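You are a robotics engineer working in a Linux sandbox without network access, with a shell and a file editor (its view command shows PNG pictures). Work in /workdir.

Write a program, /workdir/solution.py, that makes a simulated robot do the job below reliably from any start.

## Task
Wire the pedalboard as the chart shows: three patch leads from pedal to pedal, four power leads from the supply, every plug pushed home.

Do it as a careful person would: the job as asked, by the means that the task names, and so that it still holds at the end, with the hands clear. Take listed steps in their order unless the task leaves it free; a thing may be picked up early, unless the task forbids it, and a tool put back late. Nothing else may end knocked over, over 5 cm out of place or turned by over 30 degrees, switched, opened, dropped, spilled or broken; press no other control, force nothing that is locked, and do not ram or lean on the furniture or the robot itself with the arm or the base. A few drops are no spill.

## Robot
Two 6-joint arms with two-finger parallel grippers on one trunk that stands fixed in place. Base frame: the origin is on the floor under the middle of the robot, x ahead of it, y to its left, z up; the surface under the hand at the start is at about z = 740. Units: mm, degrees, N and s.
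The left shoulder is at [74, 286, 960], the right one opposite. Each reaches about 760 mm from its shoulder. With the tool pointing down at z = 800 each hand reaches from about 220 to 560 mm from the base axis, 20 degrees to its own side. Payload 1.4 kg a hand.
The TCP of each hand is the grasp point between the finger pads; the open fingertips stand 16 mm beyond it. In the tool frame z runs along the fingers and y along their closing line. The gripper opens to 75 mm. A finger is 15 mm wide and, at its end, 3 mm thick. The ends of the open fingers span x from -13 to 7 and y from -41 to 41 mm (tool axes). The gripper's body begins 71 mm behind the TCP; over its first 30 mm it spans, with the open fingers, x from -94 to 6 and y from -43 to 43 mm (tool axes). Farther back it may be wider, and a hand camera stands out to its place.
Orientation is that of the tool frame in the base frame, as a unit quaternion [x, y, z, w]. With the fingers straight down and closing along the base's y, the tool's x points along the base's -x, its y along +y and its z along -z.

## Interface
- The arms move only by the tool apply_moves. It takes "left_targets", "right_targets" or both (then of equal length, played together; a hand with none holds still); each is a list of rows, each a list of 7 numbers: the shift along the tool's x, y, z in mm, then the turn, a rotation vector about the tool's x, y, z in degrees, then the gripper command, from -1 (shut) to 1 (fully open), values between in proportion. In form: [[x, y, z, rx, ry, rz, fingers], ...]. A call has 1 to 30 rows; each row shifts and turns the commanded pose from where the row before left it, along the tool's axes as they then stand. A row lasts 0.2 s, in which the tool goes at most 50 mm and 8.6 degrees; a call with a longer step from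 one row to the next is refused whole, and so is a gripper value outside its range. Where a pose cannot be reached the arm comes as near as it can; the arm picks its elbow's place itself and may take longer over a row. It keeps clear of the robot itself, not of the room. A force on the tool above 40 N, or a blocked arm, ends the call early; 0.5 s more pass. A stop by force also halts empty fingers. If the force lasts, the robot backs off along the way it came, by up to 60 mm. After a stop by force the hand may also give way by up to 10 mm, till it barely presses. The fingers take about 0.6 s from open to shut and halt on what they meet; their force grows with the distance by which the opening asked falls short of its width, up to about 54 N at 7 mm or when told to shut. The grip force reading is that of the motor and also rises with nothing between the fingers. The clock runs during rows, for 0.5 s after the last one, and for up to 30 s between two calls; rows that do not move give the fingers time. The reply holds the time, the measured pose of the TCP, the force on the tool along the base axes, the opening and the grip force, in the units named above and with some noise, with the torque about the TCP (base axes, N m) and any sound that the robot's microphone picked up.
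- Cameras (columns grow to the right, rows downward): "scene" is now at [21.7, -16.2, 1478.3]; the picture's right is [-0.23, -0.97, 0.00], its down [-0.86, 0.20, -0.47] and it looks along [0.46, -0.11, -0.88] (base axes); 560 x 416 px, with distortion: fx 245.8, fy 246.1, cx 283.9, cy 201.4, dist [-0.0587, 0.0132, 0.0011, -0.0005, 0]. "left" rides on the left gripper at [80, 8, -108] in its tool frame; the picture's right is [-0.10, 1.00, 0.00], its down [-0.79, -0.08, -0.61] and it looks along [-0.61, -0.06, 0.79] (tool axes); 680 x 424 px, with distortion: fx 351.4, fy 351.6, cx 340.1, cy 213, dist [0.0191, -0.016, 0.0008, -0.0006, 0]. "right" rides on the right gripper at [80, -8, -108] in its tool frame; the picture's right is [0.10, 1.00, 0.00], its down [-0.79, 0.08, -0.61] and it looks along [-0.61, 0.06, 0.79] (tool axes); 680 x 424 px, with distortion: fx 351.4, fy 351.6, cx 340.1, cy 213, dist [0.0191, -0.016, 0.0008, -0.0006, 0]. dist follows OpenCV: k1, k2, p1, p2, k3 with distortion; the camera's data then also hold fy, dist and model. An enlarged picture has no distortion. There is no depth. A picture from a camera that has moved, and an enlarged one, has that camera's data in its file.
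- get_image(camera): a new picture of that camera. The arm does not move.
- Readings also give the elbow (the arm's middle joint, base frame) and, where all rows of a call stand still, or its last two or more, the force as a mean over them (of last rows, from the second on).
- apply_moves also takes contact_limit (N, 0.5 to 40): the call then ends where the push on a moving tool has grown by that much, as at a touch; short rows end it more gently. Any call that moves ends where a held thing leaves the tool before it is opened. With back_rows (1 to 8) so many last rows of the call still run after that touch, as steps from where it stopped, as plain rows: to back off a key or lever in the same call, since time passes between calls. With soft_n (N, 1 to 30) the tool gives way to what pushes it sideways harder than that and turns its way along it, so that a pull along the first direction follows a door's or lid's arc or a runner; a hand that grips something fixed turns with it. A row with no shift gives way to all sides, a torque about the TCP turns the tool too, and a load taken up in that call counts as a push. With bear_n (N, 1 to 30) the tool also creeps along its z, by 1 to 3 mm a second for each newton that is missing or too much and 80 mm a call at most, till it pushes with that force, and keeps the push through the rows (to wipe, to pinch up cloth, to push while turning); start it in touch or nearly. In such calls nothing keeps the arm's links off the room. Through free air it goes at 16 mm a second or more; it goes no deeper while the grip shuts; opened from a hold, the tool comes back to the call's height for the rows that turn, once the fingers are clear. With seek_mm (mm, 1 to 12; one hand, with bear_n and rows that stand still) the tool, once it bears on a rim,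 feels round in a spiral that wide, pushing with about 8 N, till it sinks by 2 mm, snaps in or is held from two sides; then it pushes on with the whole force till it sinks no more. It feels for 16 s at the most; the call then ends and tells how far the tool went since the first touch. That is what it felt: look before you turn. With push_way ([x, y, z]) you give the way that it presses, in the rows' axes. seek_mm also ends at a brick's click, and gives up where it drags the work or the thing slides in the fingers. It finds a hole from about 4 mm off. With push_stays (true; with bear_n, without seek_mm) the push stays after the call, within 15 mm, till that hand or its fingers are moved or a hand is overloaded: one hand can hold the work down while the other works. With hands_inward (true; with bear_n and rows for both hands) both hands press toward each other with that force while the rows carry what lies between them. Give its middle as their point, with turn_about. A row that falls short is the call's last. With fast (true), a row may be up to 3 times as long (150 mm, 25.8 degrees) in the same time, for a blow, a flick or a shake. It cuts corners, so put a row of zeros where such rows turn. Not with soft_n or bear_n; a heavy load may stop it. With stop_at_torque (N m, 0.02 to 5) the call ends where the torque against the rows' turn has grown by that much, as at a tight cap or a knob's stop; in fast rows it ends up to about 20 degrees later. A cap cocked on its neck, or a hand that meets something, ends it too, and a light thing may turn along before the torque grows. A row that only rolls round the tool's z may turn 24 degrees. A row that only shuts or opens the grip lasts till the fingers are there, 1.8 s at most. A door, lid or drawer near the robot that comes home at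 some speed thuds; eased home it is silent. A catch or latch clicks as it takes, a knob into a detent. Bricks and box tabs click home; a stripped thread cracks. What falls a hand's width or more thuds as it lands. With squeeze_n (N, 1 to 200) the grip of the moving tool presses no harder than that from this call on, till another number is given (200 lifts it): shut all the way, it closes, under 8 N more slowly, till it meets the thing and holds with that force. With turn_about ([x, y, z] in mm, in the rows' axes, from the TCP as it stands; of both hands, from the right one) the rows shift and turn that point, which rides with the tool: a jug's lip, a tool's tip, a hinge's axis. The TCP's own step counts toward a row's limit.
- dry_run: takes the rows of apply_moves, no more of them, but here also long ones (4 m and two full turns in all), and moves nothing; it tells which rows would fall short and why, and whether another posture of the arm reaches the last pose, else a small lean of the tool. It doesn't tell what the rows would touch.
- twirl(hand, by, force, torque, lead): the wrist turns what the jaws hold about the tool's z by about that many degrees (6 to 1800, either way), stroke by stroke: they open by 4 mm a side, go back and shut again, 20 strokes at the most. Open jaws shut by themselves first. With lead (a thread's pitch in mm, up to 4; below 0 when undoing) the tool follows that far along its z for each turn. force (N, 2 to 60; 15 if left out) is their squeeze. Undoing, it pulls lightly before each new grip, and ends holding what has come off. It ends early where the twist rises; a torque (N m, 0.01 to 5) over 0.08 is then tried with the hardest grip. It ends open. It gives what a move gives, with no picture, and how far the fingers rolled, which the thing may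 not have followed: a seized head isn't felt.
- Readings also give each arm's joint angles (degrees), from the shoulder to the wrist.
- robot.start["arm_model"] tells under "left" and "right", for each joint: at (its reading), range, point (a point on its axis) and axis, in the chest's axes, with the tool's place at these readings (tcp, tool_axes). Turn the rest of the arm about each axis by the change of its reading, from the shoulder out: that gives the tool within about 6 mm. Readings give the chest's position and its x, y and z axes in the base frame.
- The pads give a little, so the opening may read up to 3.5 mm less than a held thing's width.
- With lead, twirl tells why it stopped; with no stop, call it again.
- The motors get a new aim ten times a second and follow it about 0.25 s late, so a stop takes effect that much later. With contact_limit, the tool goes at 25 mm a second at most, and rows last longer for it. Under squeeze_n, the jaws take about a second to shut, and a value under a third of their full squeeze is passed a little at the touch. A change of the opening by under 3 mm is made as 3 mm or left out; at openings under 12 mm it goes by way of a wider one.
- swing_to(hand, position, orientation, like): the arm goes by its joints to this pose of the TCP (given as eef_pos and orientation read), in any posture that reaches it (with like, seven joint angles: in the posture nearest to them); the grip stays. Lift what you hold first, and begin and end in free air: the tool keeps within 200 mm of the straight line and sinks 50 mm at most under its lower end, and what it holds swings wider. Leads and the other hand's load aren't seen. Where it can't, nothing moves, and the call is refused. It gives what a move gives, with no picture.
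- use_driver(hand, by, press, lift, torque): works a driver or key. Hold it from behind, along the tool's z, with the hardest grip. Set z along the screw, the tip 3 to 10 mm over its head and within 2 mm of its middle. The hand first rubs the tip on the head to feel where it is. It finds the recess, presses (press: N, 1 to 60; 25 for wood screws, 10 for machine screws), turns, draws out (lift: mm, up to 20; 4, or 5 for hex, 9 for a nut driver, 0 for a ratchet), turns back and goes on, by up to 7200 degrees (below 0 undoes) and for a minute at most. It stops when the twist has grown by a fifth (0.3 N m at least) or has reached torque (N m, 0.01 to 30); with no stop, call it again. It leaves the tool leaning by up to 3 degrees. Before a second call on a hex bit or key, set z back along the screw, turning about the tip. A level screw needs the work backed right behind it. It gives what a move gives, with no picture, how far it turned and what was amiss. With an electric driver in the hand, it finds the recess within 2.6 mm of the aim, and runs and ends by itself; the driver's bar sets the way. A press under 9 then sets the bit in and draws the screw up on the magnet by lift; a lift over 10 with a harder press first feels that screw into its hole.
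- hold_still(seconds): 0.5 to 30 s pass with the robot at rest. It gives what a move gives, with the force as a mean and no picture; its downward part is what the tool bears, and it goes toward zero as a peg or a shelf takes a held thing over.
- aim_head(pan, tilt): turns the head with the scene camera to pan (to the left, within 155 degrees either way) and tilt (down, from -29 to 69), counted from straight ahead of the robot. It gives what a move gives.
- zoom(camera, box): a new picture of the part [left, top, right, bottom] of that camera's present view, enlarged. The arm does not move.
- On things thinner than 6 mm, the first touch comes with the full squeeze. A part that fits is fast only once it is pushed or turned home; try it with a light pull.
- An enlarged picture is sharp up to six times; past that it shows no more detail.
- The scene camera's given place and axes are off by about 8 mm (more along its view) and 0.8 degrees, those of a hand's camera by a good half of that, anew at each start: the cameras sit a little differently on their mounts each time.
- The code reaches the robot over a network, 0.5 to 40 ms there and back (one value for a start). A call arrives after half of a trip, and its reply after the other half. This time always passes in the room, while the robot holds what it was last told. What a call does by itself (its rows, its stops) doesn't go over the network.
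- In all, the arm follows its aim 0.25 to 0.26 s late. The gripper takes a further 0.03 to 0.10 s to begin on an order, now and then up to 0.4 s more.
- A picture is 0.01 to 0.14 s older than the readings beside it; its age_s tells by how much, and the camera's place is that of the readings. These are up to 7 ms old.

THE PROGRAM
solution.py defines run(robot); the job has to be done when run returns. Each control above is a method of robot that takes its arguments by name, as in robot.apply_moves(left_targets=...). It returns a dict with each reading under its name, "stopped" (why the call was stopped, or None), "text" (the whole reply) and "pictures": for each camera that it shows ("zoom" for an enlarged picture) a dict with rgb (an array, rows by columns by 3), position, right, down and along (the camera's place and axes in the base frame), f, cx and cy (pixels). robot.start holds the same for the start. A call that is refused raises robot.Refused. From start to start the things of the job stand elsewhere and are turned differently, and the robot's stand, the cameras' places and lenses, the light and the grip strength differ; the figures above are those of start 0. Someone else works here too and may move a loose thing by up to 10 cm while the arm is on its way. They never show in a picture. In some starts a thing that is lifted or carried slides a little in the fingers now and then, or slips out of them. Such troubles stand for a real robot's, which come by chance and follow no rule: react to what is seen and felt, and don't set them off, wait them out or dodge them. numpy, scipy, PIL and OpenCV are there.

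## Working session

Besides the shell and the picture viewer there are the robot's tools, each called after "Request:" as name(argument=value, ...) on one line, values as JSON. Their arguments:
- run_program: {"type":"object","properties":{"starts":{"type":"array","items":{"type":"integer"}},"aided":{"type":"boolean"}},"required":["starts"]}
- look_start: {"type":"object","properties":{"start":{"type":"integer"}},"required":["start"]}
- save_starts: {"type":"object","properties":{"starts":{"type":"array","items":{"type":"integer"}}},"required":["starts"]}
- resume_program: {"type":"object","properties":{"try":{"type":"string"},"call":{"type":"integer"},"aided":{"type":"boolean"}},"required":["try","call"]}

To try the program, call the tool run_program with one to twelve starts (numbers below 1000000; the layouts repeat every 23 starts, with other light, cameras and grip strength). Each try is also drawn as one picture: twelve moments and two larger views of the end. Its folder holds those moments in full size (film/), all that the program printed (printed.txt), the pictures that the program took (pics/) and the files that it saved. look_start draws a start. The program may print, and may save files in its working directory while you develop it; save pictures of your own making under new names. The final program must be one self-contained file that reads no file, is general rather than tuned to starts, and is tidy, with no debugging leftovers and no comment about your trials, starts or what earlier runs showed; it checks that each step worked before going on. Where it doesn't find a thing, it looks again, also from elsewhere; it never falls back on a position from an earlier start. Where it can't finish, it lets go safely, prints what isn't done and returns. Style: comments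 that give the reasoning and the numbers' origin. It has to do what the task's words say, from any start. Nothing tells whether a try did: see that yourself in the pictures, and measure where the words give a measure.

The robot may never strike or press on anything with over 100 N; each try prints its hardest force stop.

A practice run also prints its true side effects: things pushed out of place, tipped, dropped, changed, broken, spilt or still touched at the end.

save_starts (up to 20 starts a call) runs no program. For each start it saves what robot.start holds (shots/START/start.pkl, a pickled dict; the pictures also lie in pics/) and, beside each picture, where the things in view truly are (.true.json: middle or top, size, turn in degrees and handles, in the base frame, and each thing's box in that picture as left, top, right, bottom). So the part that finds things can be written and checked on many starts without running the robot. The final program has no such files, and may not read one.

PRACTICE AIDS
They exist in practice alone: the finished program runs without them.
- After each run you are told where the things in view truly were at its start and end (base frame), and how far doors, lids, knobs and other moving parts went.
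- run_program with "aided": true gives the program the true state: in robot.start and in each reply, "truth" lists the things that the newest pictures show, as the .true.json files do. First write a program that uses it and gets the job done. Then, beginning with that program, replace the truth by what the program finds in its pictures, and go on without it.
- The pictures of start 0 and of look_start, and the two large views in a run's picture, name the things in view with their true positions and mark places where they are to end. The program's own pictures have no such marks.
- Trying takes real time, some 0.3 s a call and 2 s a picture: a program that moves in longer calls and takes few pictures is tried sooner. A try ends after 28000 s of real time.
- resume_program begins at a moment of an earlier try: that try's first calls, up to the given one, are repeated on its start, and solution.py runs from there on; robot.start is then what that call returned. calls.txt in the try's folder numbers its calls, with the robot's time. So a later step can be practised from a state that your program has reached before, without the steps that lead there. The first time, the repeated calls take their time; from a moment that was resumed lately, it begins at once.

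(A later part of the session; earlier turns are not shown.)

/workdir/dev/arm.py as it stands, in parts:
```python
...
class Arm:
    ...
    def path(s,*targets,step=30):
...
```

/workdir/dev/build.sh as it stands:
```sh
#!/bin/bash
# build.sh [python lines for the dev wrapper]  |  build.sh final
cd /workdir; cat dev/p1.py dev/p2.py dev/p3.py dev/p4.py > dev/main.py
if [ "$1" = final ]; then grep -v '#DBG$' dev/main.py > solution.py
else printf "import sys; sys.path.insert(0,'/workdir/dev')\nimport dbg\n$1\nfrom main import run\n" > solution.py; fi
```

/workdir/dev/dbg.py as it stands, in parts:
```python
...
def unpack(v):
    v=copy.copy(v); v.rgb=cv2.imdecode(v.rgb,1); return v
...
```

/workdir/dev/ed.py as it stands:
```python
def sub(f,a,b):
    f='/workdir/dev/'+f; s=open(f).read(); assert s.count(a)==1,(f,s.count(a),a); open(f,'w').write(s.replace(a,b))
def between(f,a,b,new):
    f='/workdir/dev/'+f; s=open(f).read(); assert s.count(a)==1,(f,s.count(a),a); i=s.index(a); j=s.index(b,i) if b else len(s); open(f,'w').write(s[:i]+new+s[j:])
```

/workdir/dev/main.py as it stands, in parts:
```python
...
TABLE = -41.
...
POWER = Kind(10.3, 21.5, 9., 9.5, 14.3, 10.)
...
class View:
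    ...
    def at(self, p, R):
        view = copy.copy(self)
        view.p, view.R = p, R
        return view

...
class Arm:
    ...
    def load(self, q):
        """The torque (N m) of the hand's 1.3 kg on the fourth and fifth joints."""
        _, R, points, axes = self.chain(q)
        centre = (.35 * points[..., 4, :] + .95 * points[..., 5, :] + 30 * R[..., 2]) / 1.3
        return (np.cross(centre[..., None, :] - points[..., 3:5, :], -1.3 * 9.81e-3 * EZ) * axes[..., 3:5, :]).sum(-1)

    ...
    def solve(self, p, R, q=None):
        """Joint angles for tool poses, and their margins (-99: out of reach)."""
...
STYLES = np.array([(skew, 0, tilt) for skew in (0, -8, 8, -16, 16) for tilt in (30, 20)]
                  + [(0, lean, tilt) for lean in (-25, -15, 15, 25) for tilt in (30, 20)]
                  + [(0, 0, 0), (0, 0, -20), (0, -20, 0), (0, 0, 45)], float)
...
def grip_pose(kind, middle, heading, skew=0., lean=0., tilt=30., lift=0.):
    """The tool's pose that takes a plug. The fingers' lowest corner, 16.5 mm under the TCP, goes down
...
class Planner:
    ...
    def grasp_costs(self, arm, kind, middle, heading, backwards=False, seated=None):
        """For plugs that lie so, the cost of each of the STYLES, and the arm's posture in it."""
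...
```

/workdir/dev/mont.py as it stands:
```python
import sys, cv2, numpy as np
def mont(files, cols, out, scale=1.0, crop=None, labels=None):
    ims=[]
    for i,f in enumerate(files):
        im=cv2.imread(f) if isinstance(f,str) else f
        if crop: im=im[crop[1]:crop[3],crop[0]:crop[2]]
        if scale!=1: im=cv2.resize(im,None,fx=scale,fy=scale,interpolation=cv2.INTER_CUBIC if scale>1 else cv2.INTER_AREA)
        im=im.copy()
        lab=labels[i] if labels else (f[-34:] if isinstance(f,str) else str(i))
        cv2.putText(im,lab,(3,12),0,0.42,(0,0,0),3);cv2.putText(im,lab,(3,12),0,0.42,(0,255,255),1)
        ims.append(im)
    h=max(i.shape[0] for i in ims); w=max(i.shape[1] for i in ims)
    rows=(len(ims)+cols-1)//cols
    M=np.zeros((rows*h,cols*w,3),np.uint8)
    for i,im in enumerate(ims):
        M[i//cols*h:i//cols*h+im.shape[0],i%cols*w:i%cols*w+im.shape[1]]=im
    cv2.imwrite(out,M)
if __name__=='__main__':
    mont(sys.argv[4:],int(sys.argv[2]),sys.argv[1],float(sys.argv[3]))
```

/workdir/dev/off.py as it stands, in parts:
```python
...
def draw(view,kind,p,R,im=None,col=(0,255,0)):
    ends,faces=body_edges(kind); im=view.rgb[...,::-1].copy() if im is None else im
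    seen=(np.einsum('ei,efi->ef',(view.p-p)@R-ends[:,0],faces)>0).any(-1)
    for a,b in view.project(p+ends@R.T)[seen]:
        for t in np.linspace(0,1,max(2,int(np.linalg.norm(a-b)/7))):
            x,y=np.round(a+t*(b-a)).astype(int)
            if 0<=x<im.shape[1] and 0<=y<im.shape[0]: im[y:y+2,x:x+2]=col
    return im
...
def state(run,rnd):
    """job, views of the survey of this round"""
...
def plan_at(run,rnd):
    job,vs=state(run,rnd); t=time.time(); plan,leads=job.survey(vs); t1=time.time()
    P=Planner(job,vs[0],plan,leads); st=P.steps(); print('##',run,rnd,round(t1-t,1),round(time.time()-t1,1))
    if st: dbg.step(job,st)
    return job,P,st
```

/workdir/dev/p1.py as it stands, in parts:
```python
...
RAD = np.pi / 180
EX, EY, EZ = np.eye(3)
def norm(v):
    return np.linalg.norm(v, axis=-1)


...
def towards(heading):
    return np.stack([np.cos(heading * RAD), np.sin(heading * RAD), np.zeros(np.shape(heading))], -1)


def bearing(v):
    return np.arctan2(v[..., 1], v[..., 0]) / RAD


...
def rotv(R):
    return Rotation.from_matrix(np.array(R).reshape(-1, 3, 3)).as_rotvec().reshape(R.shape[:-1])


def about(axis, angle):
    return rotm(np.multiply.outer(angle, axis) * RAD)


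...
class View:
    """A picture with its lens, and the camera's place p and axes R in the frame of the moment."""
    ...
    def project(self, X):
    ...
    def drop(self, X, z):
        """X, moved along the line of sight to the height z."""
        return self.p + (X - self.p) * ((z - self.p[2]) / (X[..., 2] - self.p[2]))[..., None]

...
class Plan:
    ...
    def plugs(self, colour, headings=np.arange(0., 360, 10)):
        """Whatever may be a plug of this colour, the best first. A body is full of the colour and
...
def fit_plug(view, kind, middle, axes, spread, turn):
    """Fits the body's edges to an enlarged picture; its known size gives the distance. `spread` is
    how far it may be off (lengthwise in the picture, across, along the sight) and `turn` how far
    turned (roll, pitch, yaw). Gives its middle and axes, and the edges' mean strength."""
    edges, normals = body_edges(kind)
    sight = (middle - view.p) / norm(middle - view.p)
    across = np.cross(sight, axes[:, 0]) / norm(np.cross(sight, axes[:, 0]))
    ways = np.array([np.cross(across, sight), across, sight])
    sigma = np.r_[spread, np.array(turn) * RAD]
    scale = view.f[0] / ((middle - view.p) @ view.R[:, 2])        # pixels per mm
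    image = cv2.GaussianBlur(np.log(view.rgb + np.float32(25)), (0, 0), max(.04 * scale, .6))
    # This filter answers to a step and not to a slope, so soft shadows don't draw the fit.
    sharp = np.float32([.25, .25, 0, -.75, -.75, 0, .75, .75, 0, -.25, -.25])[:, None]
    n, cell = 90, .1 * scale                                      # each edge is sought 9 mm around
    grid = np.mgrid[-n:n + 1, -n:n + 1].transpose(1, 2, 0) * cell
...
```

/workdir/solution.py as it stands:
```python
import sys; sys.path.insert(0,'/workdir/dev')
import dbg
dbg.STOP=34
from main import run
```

View /workdir/dev/m2.png

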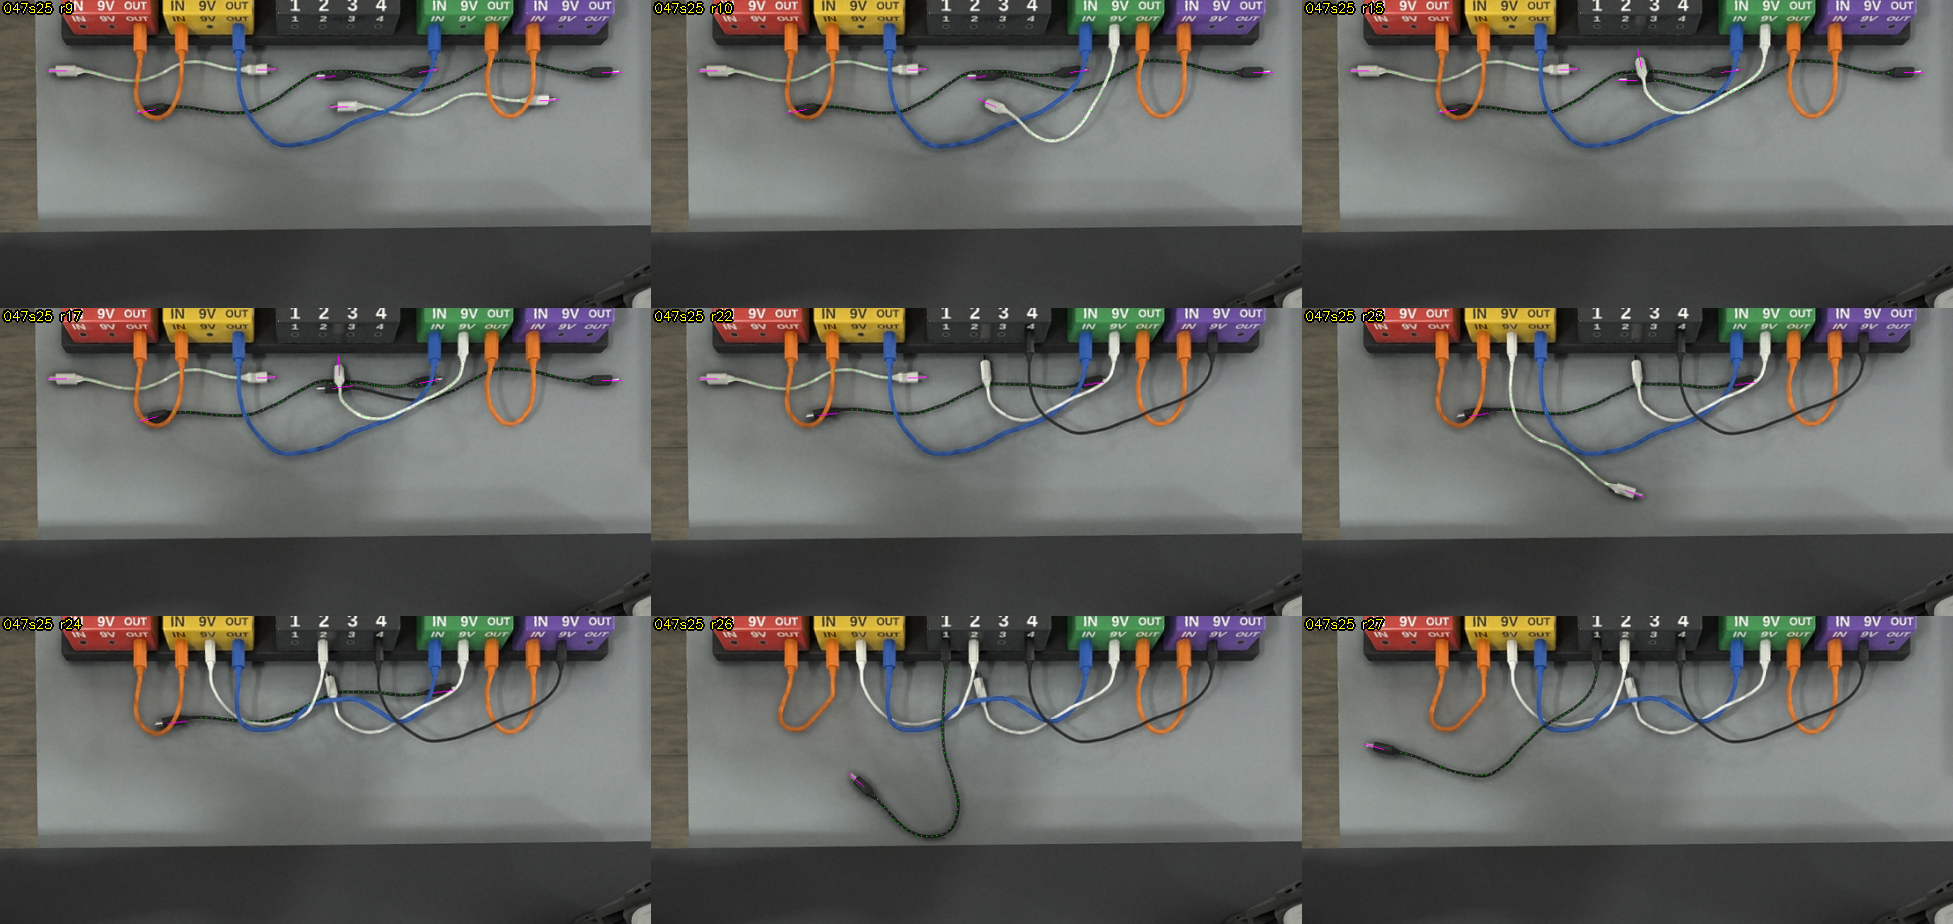

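View /workdir/dev/m1.png

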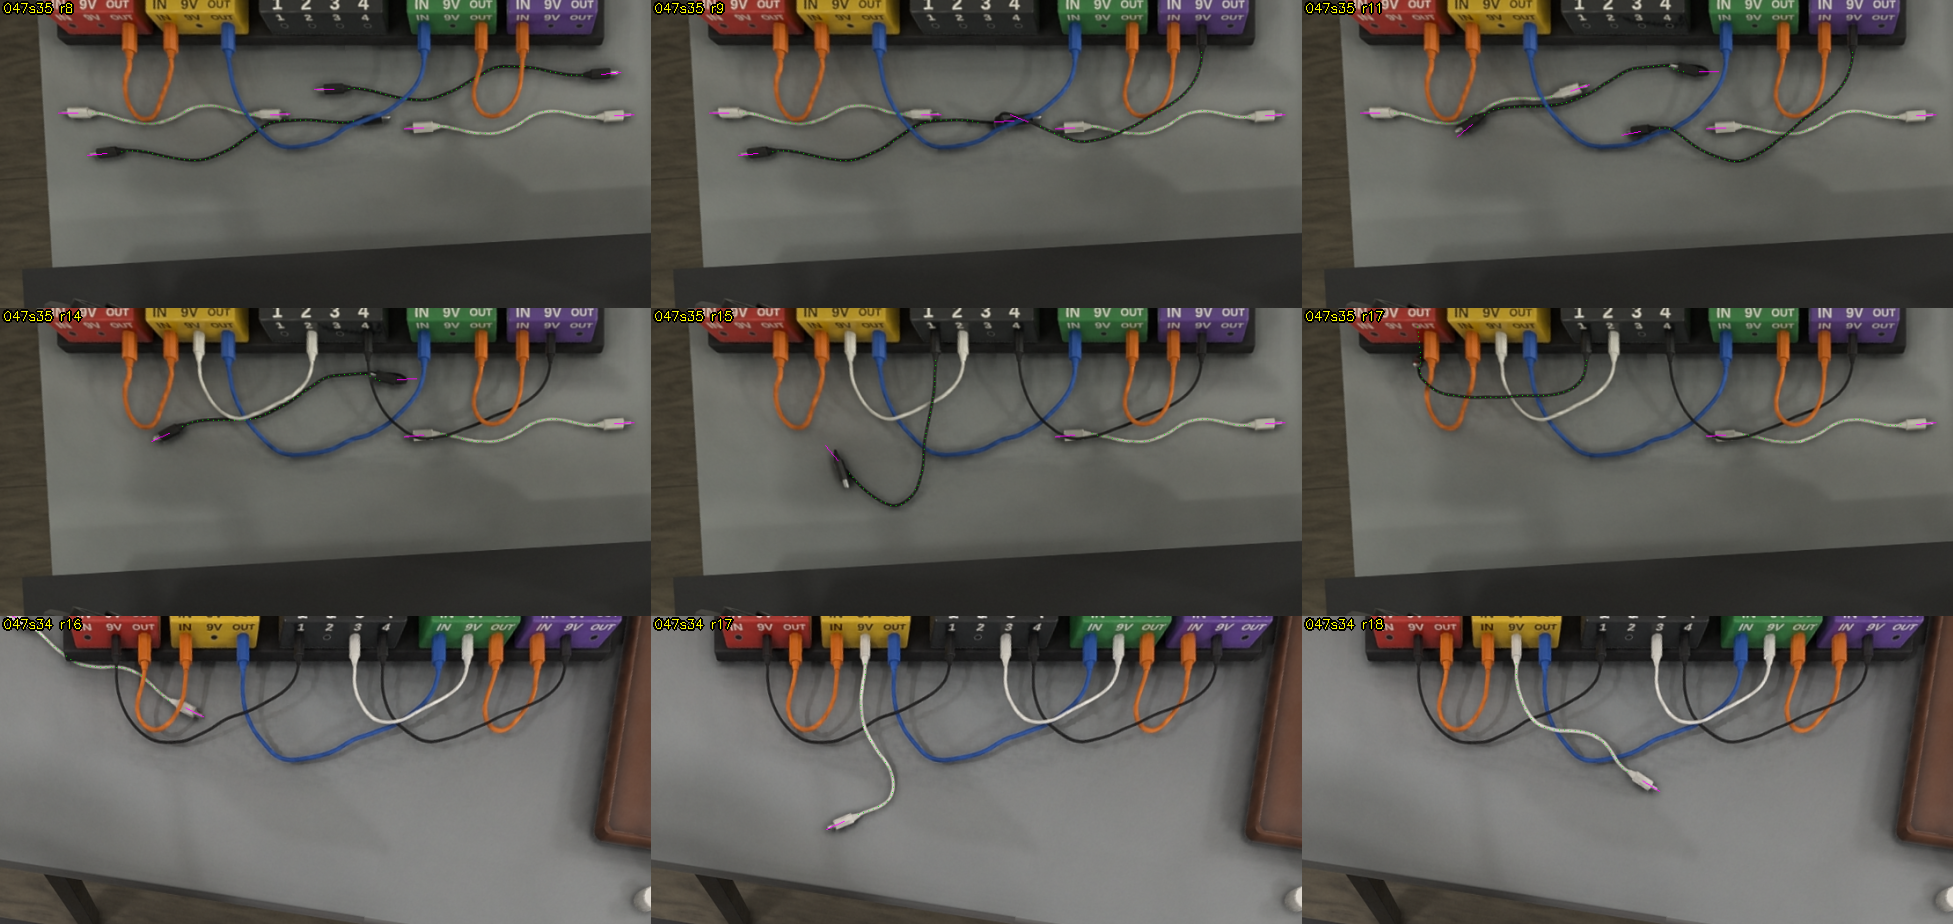

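```bash
cd /workdir/dev; cat > t11.py <<'E'
from off import *
job,P,st=plan_at('047_start34',18)
print(job.board.origin, bearing(job.board.axes[:,0]))
lead=P.leads[0]; plug=lead.plugs[0]
for arm in job.arms:
    c,q=P.grasp_costs(arm,POWER,plug.middle[None],np.array([plug.heading]))
    p,R=grip_pose(POWER,np.r_[plug.middle[:2],TABLE+5],plug.heading,*STYLES.T)
    print(arm.name,c.round(1),'\n',arm.solve(p,R)[1],q[0,0],P.reach[arm,'supply 2'][:2],arm.limits.T)
E
python t11.py; grep -A3 -E "^== round (17|18|19|20) " /workdir/runs/047_start34/log.txt | head -0; grep -E "^ step" /workdir/runs/047_start34/log.txt | sed -n 16,24p
```

```text
 lead white PHASE 9V 3 (([-138.0 -8.0] -123 1.17))
## 047_start34 18 0.4 2.6
 step 46.23 white [-137.8 -7.9] -122.84 left (0.00 0.00 30.00 0.00) [-15.0 -26.0] None ([-99.7 4.7 -23.8] -80.00)
    or 46.23 white [-137.8 -7.9] -122.84 right (180.00 0.00 30.00 0.00) [-15.0 -26.0] None ([-97.4 -8.1 -23.8] 100.00)
    or 48.34 white [-147.2 -5.7] -141.33 right TUG 75.50 (180.00 0.00 30.00 0.00) [8.7 -5.0] None ([-108.1 52.2 -23.8] 100.00)
[542.2 -67.8 781. ] 9.036964352258032
left [[   3.     3.4    4.     4.4    4.     4.4    5.  1000.     4.9    5.3 1000.  1000.  1000.  1000.     4.8    5.2    6.     6.4 1000.  1000.  1000.  1000. ]] 
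 [ 42.7  33.7  34.1  28.1  50.3  38.5  23.8  21.6  56.8  42.7 -99.  -99.  -99.  -99.   48.3  50.   47.6  49.6 -99.  -99.  -99.   41.8] [ 44.1  63.7  58.4  45.3  58.8 -70.1] [1000. 1000.] [[-148.  -88.    2.  -88.    2. -118.]
 [ 173.  118.  175.   88.  178.  118.]]
right [[1000. 1000. 1000. 1000. 1000. 1000. 1000. 1000. 1000. 1000. 1000. 1000. 1000. 1000. 1000. 1000. 1000. 1000. 1000. 1000. 1000. 1000.]] 
 [-31.  -27.1 -37.5 -34.5 -24.2 -19.7 -43.9 -41.7 -17.1 -12.  -13.4 -11.6 -20.4 -17.9 -42.1 -36.5 -50.1 -42.9 -20.1 -15.3 -11.3 -37.6] [ 35.   56.2  74.5  73.6 106.1 149. ] [   5. 1005.] [[-148.  -88.    2.  -88.    2. -118.]
 [ 173.  118.  175.   88.  178.  118.]]
 step 21.08 white [-183.8 160.5] 113.17 right (180.00 0.00 20.00 0.00) [0.0 0.0] None ([-143.5 -21.8 -23.8] 90.00)
 step 46.23 white [-137.8 -7.9] -122.84 left (0.00 0.00 30.00 0.00) [-15.0 -26.0] None ([-99.7 4.7 -23.8] -80.00)
 step 35.23 white [-114.0 -24.0] -116.91 left (0.00 0.00 30.00 0.00) [-34.6 -20.0] None ([-143.5 -7.3 -23.8] -90.00)
 step 49.52 white [-139.7 -16.2] -128.17 left (0.00 0.00 30.00 0.00) [-20.0 0.0] None ([-99.7 4.7 -23.8] -80.00)
 step 37.85 white [-114.7 -26.7] -115.93 left (0.00 0.00 30.00 0.00) [-40.0 0.0] None ([-143.5 -7.3 -23.8] -90.00)
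 step 54.07 white [-139.0 -15.3] -123.83 left (0.00 0.00 30.00 0.00) [-20.0 0.0] None ([-99.7 4.7 -23.8] -80.00)
 step 15.07 white [-86.1 -16.9] -91.86 right (8.00 0.00 30.00 0.00) [0.0 30.0] supply 2 
 step 13.64 white [-86.6 -27.7] -84.13 right (0.00 0.00 30.00 0.00) [-34.6 -20.0] supply 2 
```

```bash
cd /workdir/runs; for r in 047_start25 047_start30 047_start35 047_start43 047_start34 047_start36 047_start39 047_start45 047_start27 047_start29 047_start33; do awk -v r=$r '/^== round/{rd=$3} /^ step/{st=$3" "$4$5" "$6} /<d[0-9]+>/{d=$1} /^  near/{nr=$0} /^  hover/{hv=$0; hd=d} /^  hold/{ if(hv!=""){ n=split(hv,a," "); m=split($0,b,"]"); if (a[n]<1.75 && (st ~ /white|black/)) print r, "r"rd, st, hd, "str",a[n], "hold",d,b[1]"]" b[2]"]" substr(b[3],1,6); hv=""} }' $r/log.txt; done; ls 047_start25/pics | head -5; ls 047_start25/pics | wc -l
```

```text
047_start25 r13 white [-71.7-11.5] 65.64 <d051> str 0.94 hold <d052>   hold [2.1 1.8 0.2] [0.0 -7.8 -0.6] 1.68 
047_start25 r15 white [-27.1-5.9] 11.25 <d057> str 1.26 hold <d058>   hold [2.8 1.2 4.3] [-0.1 11.1 0.1] 1.61 
047_start25 r17 white [-26.2-5.8] 2.78 <d063> str 1.44 hold <d064>   hold [2.4 0.8 -0.6] [-0.7 -1.2 0.1] 1.38 
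047_start25 r19 white [-24.7-4.6] 3.06 <d069> str 1.36 hold <d070>   hold [-1.5 1.2 2.4] [0.6 2.4 0.0] 1.41 
047_start25 r23 white [-157.912.0] -109.09 <d096> str 1.74 hold <d097>   hold [2.7 1.7 -2.4] [-2.7 -2.2 -1.0] 1.27 
047_start30 r19 white [-168.313.5] -127.69 <d074> str 0.76 hold <d075>   hold [0.3 -0.6 1.0] [0.7 -3.5 -1.2] 1.19 
047_start30 r22 black [-60.1164.4] 85.14 <d088> str 1.51 hold <d089>   hold [1.4 0.0 -1.5] [0.4 3.8 -0.6] 1.57 
047_start35 r9 black [-88.6-48.6] 68.74 <d042> str 0.89 hold <d043>   hold [3.0 -0.3 1.1] [1.7 -0.3 0.4] 2.10 
047_start35 r11 black [-99.7-4.8] 100.65 <d050> str 0.95 hold <d051>   hold [0.2 -0.1 0.6] [-0.1 9.3 0.4] 2.22 
047_start35 r15 black [-123.5167.4] 38.80 <d070> str 0.76 hold <d071>   hold [1.6 -0.9 -0.7] [-0.1 0.7 1.2] 1.58 
047_start43 r18 black [-39.5-74.3] 40.20 <d081> str 0.70 hold <d082>   hold [0.3 0.0 3.7] [1.3 0.7 0.2] 1.48 
047_start43 r20 black [-110.9-63.3] 106.20 <d087> str 1.31 hold <d088>   hold [1.6 0.8 0.1] [0.9 -1.5 -0.1] 1.71 
047_start34 r24 white [-86.6-27.7] -84.13 <d105> str 0.87 hold <d106>   hold [-1.8 -0.4 0.6] [0.1 4.8 0.0] 2.06 
047_start39 r28 black [-94.538.3] -37.68 <d094> str 1.25 hold <d095>   hold [1.3 -0.2 0.4] [1.4 3.0 0.2] 1.79 
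047_start33 r12 white [-192.739.1] -139.00 <d061> str 1.61 hold <d062>   hold [-2.6 -1.0 2.1] [0.9 4.9 0.6] 1.75 
000_left.json
000_left.png
000_right.json
000_right.png
000_scene.json
410
```

```bash
cd /workdir/runs; awk '/^== round/{rd=$3} rd==13' 047_start25/log.txt | cut -c1-200 | head -70
```

```text
== round 13 call 400 t 601.90 real 1002.71
slid ([0.5 0.0 0.0] 0.01)
 lead white DELAY 9V 3 (([-72.0 -11.0] 66 1.15))
 lead white None 7 (([-31.0 305.0] 89 1.19) ([-29.0 87.0] -88 1.11))
 lead black None 13 (([-32.0 -97.0] -82 1.02) ([-74.0 203.0] 101 0.86))
 lead black None 16 (([-33.0 -305.0] -88 1.11) ([-36.0 -1.0] 91 0.96))
   <d049>
 step 12.94 white [-71.7 -11.5] 65.64 right (0.00 0.00 30.00 0.00) [10.0 0.0] supply 3 
    or 14.41 white [-71.7 -11.5] 65.64 left (-16.00 0.00 30.00 0.00) [10.0 0.0] supply 3 
    or 14.88 white [-71.7 -11.5] 65.64 left (180.00 0.00 20.00 0.00) [10.0 0.0] None ([-89.6 37.8 -23.8] -80.00)
  look right 14 [0.4 -0.3 0.2] [0.0 -0.1 0.0] res [0.4 -0.2 0.2] 2
  near ()
   <d050>
   <d051>
  hover [-7.1 2.9 6.9] [-7.1 2.9 7.3] z 7.29 [-6.8 6.6 -7.7] 0.94
     settle [-2.2 0.0 -5.6] [-0.2 -0.2 -0.3]
     settle [1.3 0.3 -0.3] [0.1 -0.1 -0.2]
     settle [1.3 0.3 -14.3] [0.1 -0.1 -0.2]
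     settle [-0.3 0.4 -0.6] [0.1 0.2 0.1]
  down [0.2 0.5 -0.6] (-0.90 -0.90 3.40)
  grip 9.30 [-0.5 -0.0 0.3]
  lags (2)
  lags (4)
   <d052>
  hold [2.1 1.8 0.2] [0.0 -7.8 -0.6] 1.68 at [12.6 1.8 -12.2] 9.30
  lags (3 3)
  look right 22 [-0.5 -0.2 0.2] [0.1 0.0 0.0] res [-0.4 -0.2 0.1] 2
  target [0.4 -0.0 -0.1]
   <d053>
  hold [2.6 -0.1 0.9] [-0.0 -1.0 0.4] 2.00 at [14.2 1.7 -10.5] 9.30
     settle [2.8 -0.2 -0.7] [-0.1 0.3 0.1]
     settle [-0.5 1.6 1.2] [-0.0 -0.1 -0.3]
     settle [-1.0 1.1 -0.5] [0.1 -0.2 0.1]
     step -4 [-4.1 -0.2 -0.7]
     step -2.50 [-2.6 -1.0 -1.2]
     step -1 [-1.0 -0.4 0.2]
  mark 423
    F 1.50 [6.7 1.7 1.3] [0.3 -0.6 -0.0]
    F 1.50 [6.9 1.4 -0.5] [0.4 1.1 0.4]
    F 4.50 [6.7 1.0 -0.6] [0.4 1.3 0.5]
    F 7.50 [6.9 1.0 -0.7] [0.2 1.5 0.5]
  brace 48.00 0.00 5.00 40.00 give 0.59 apart 76.87 q [23.4 46.2 88.7 19.8 52.5 35.1] 1.73
    F 10.50 [6.9 1.0 -0.8] [0.5 1.5 0.8] [1.6 1.3 3.0]
    F 13.00 [7.2 0.6 -0.8] [0.6 1.1 0.8] [1.3 0.9 2.9]
    F 15.50 [7.5 0.9 -0.6] [0.6 1.1 0.8] [1.0 0.2 2.7]
    F 18.00 [8.4 -0.2 -0.0] [0.3 0.8 0.7] [1.1 0.4 2.3]
    F 20.50 [15.2 0.7 4.9] [0.0 -0.5 0.2] [0.9 0.2 2.6]
    F 1.50 [13.6 2.6 3.4] [0.2 0.5 0.7] [1.3 -0.1 2.7]
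  pushed -15.03 False 20.50 13.59
    F 0 [13.5 2.5 3.3] [0.2 0.5 0.7] [1.3 -0.1 2.6]
```

```bash
cd /workdir/dev; cat > hv.py <<'E'
from off import *
import json,re
def wide_of(run,n):
    """the wide hand picture before fit n, in the room"""
    d=f'/workdir/runs/{run}/'; a=pickle.load(open(d+'d%03d_fit.pkl'%n,'rb')); v=dbg.unpack(a[0])
    zs=sorted(glob.glob(d+'pics/*_zoom.png'))
    for z in zs:
        j=json.load(open(z[:-3]+'json'))
        if abs(j['f']-v.f[0])<1e-6 and abs(j['cx']-v.centre[0])<1e-6: break
    else: raise Exception('no zoom')
    k=int(os.path.basename(z).split('_')[0])
    while True:
        k-=1; g=glob.glob(d+'pics/%03d_left.png'%k)+glob.glob(d+'pics/%03d_right.png'%k)
        if g: break
    jw=json.load(open(g[0][:-3]+'json')); jw['rgb']=cv2.imread(g[0])[...,::-1].copy(); j['rgb']=v.rgb
    w=View({'pictures':{'a':jw}}); z0=View({'pictures':{'a':j}})
    return w.at(v.p,v.R@z0.R.T@w.R),v,a[1:]
CASES=[('047_start25',13,51),('047_start25',15,57),('047_start25',17,63),('047_start25',23,96),('047_start30',19,74),('047_start35',9,42),('047_start35',11,50),('047_start35',15,70),('047_start43',18,81),('047_start43',20,87),('047_start34',24,105),('047_start39',28,94)]
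if __name__=='__main__':
    ims=[];labs=[]
    for run,r,n in CASES:
        w,v,a=wide_of(run,n); c=w.project(a[1]).astype(int)
        im=w.rgb[max(c[1]-70,0):c[1]+60,c[0]-65:c[0]+65,::-1]; ims.append(cv2.resize(np.uint8(255*(im/255.)**.7),(300,300),interpolation=cv2.INTER_CUBIC)); labs.append(f'{run[9:]} r{r}')
        h=pickle.load(open(f'/workdir/runs/{run}/d%03d_fit.pkl'%(n+1),'rb')); hv=dbg.unpack(h[0]); im=draw(hv,h[1],h[6],h[7],np.uint8(255*(hv.rgb[...,::-1]/255.)**.7)); ims.append(cv2.resize(im,(300,300),interpolation=cv2.INTER_AREA)); labs.append('hold %.2f'%h[8])
    mont(ims,6,'m1.png',labels=labs)
E
python hv.py
```

```text
(no output)
```

View /workdir/dev/m1.png

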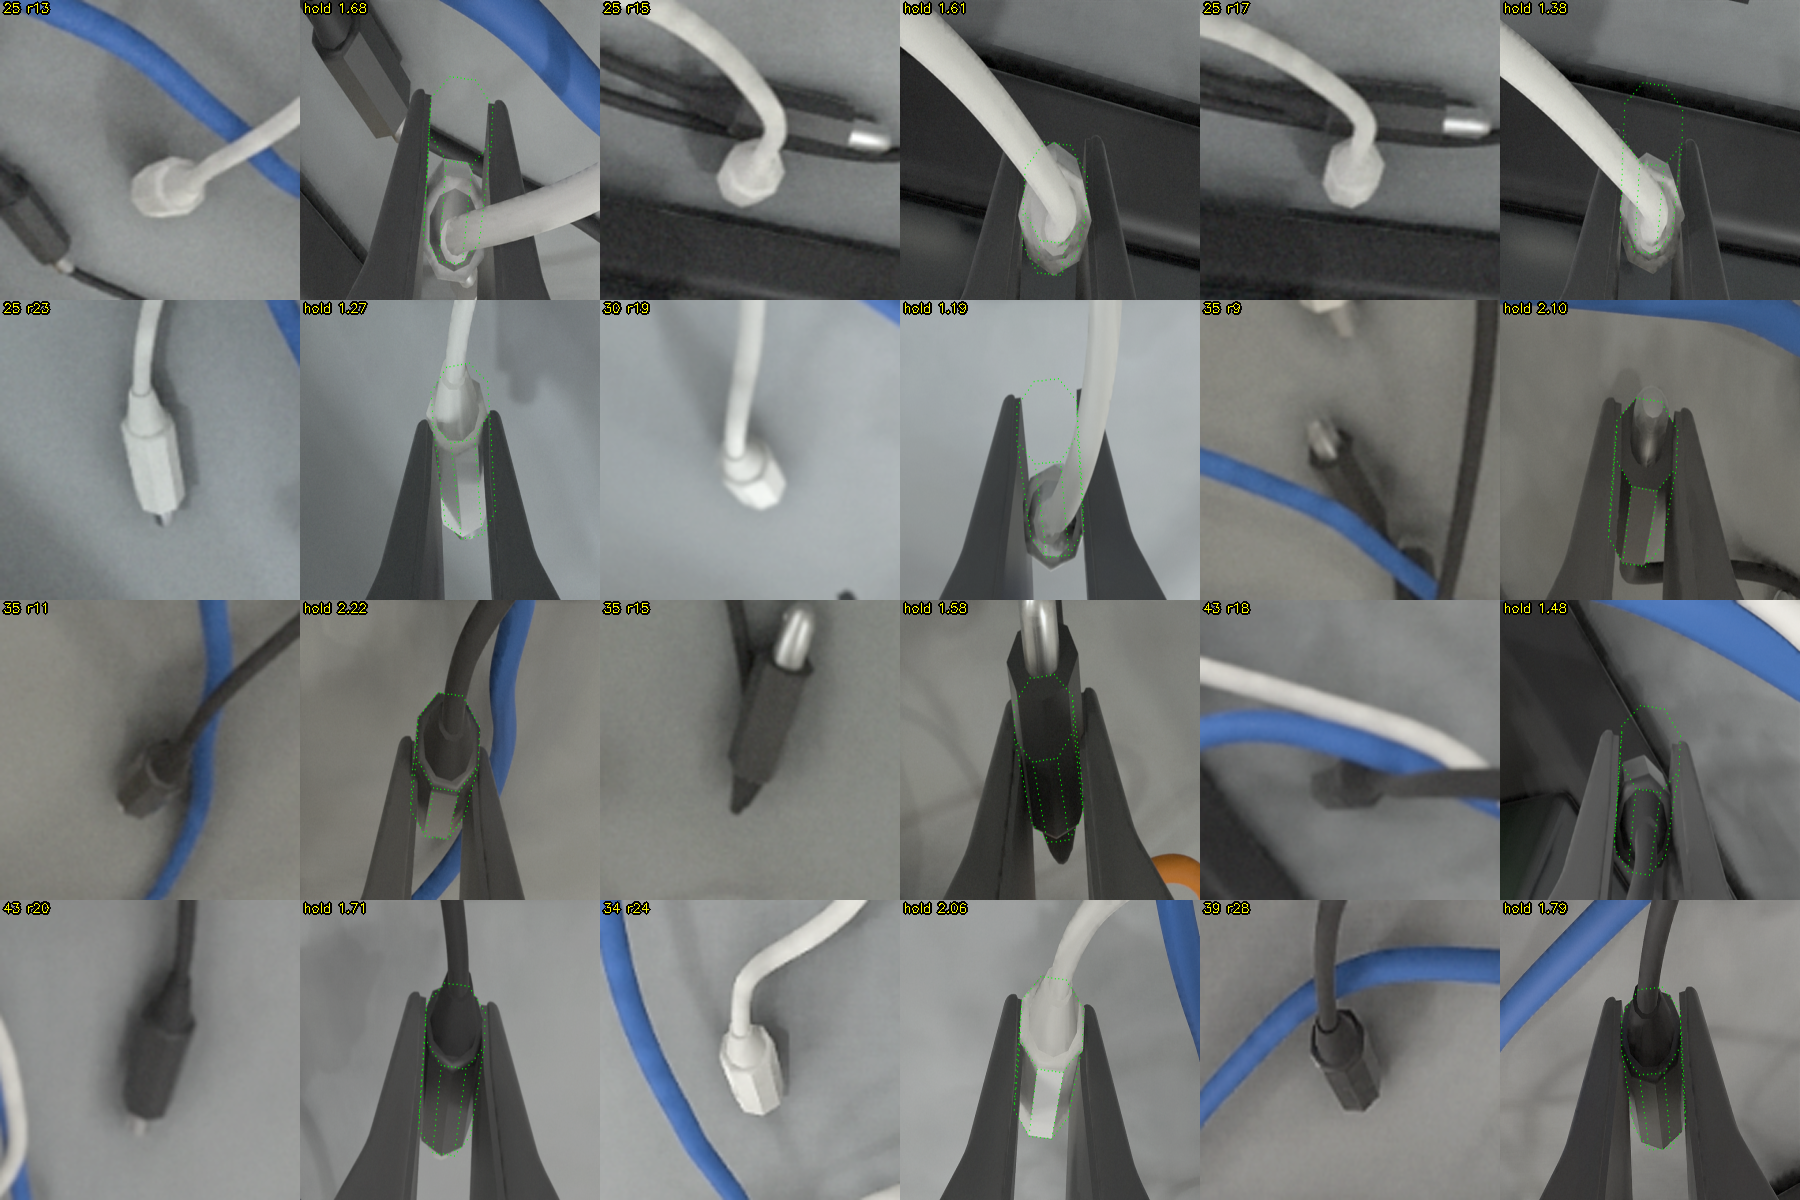

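```bash
cd /workdir/dev; python - <<'E'
from ed import *
sub('p1.py',"across = np.cross(sight, axes[:, 0]) / norm(np.cross(sight, axes[:, 0]))","across = np.cross(np.cross(sight, axes[:, 1]), sight) / norm(np.cross(sight, axes[:, 1]))")
E
./build.sh "dbg.STOP=34"; cat > t12.py <<'E'
from hv import *
from multiprocessing import Pool
dbg.ON=False
def hyp(eye,kind,plug,pitch):
    rise=np.sin(pitch*RAD)*kind.body/2
    z=TABLE+max(kind.width/2, 2.5+np.sin(pitch*RAD)*(kind.body/2+kind.pin))
    middle=eye.drop(plug.middle,z)
    # heading whose pitched axis looks as seen
    n=np.cross(plug.middle-eye.p,towards(plug.heading)); n/=norm(n)
    hs=plug.heading+np.arange(-60.,61,2); ax=about(EZ,hs)@about(EY,pitch)
    return middle,ax[np.abs(ax[:,:,0]@n).argmin()]
def one(c):
    run,r,n=c
    w,v,a=wide_of(run,n); kind=a[0]
    job,vs=state(run,r)
    hp=[f for f in sorted(glob.glob(f'/workdir/runs/{run}/d*_hover.pkl')) if int(os.path.basename(f)[1:4])<n][-1]
    plug=pickle.load(open(hp,'rb'))[2]
    out=[]
    for pitch in (0,18,36,54):
        m,A=hyp(vs[0],kind,plug,pitch)
        p,R,s=fit_plug(v,kind,m,A,(3,2,5),(12,7,6))
        im=draw(v,kind,p,R,np.uint8(255*(v.rgb[...,::-1]/255.)**.7)); k=200/max(im.shape[:2]); im=cv2.resize(draw(v,kind,p,R,im),None,fx=k,fy=k,interpolation=cv2.INTER_AREA)
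        out.append((im,'%s %.2f p%.0f z%.0f'%(run[9:]+'r%d'%r if pitch==0 else '',s,-np.arcsin(R[2,0])/RAD,p[2]-TABLE)))
    return out
if __name__=='__main__':
    res=sum(Pool(6).map(one,CASES),[])
    mont([a for a,b in res],8,'m1.png',labels=[b for a,b in res])
E
nproc; time python t12.py
```

```text
2
real	0m8.014s
user	0m14.440s
sys	0m0.897s
```

View /workdir/dev/m1.png

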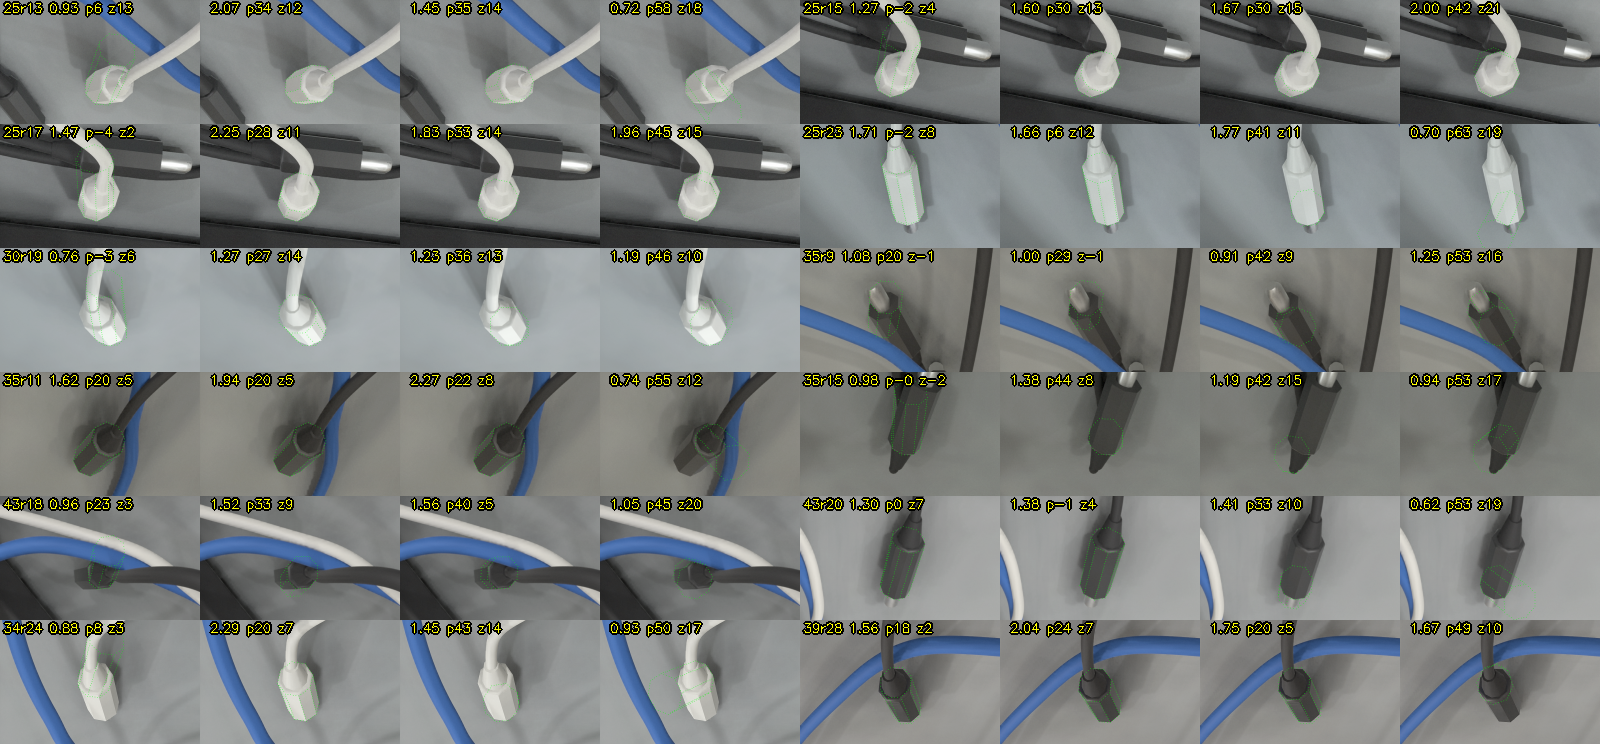

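```bash
cd /workdir/dev; cat > t13.py <<'E'
from hv import *
from multiprocessing import Pool
dbg.ON=False
def one(c):
    run,r,n=c
    h=pickle.load(open(f'/workdir/runs/{run}/d%03d_fit.pkl'%(n+1),'rb')); v=dbg.unpack(h[0]); kind,m0,A0=h[1:4]
    out=[]
    for pitch in (-18,0,18,36):
        A=A0@about(EY,pitch); nose=m0+A0[:,0]*(kind.body/2+kind.pin*.7)
        m=nose-A[:,0]*(kind.body/2+kind.pin*.7)-A0[:,0]*abs(pitch)*.06
        p,R,s=fit_plug(v,kind,m,A,(2.5,.7,2.5),(1.5,6,.7))
        im=np.uint8(255*(v.rgb[...,::-1]/255.)**.7); im=cv2.resize(draw(v,kind,p,R,draw(v,kind,p,R,im)),(190,260),interpolation=cv2.INTER_AREA)
        out.append((im,'%s %.2f p%.0f'%(run[9:]+'r%d'%r if pitch==-18 else '',s,rotv(A0.T@R)[1]/RAD)))
    return out
if __name__=='__main__':
    res=sum(Pool(2).map(one,CASES),[])
    mont([a for a,b in res],8,'m1.png',labels=[b for a,b in res])
E
time python t13.py
```

```text
real	0m6.915s
user	0m12.689s
sys	0m0.382s
```

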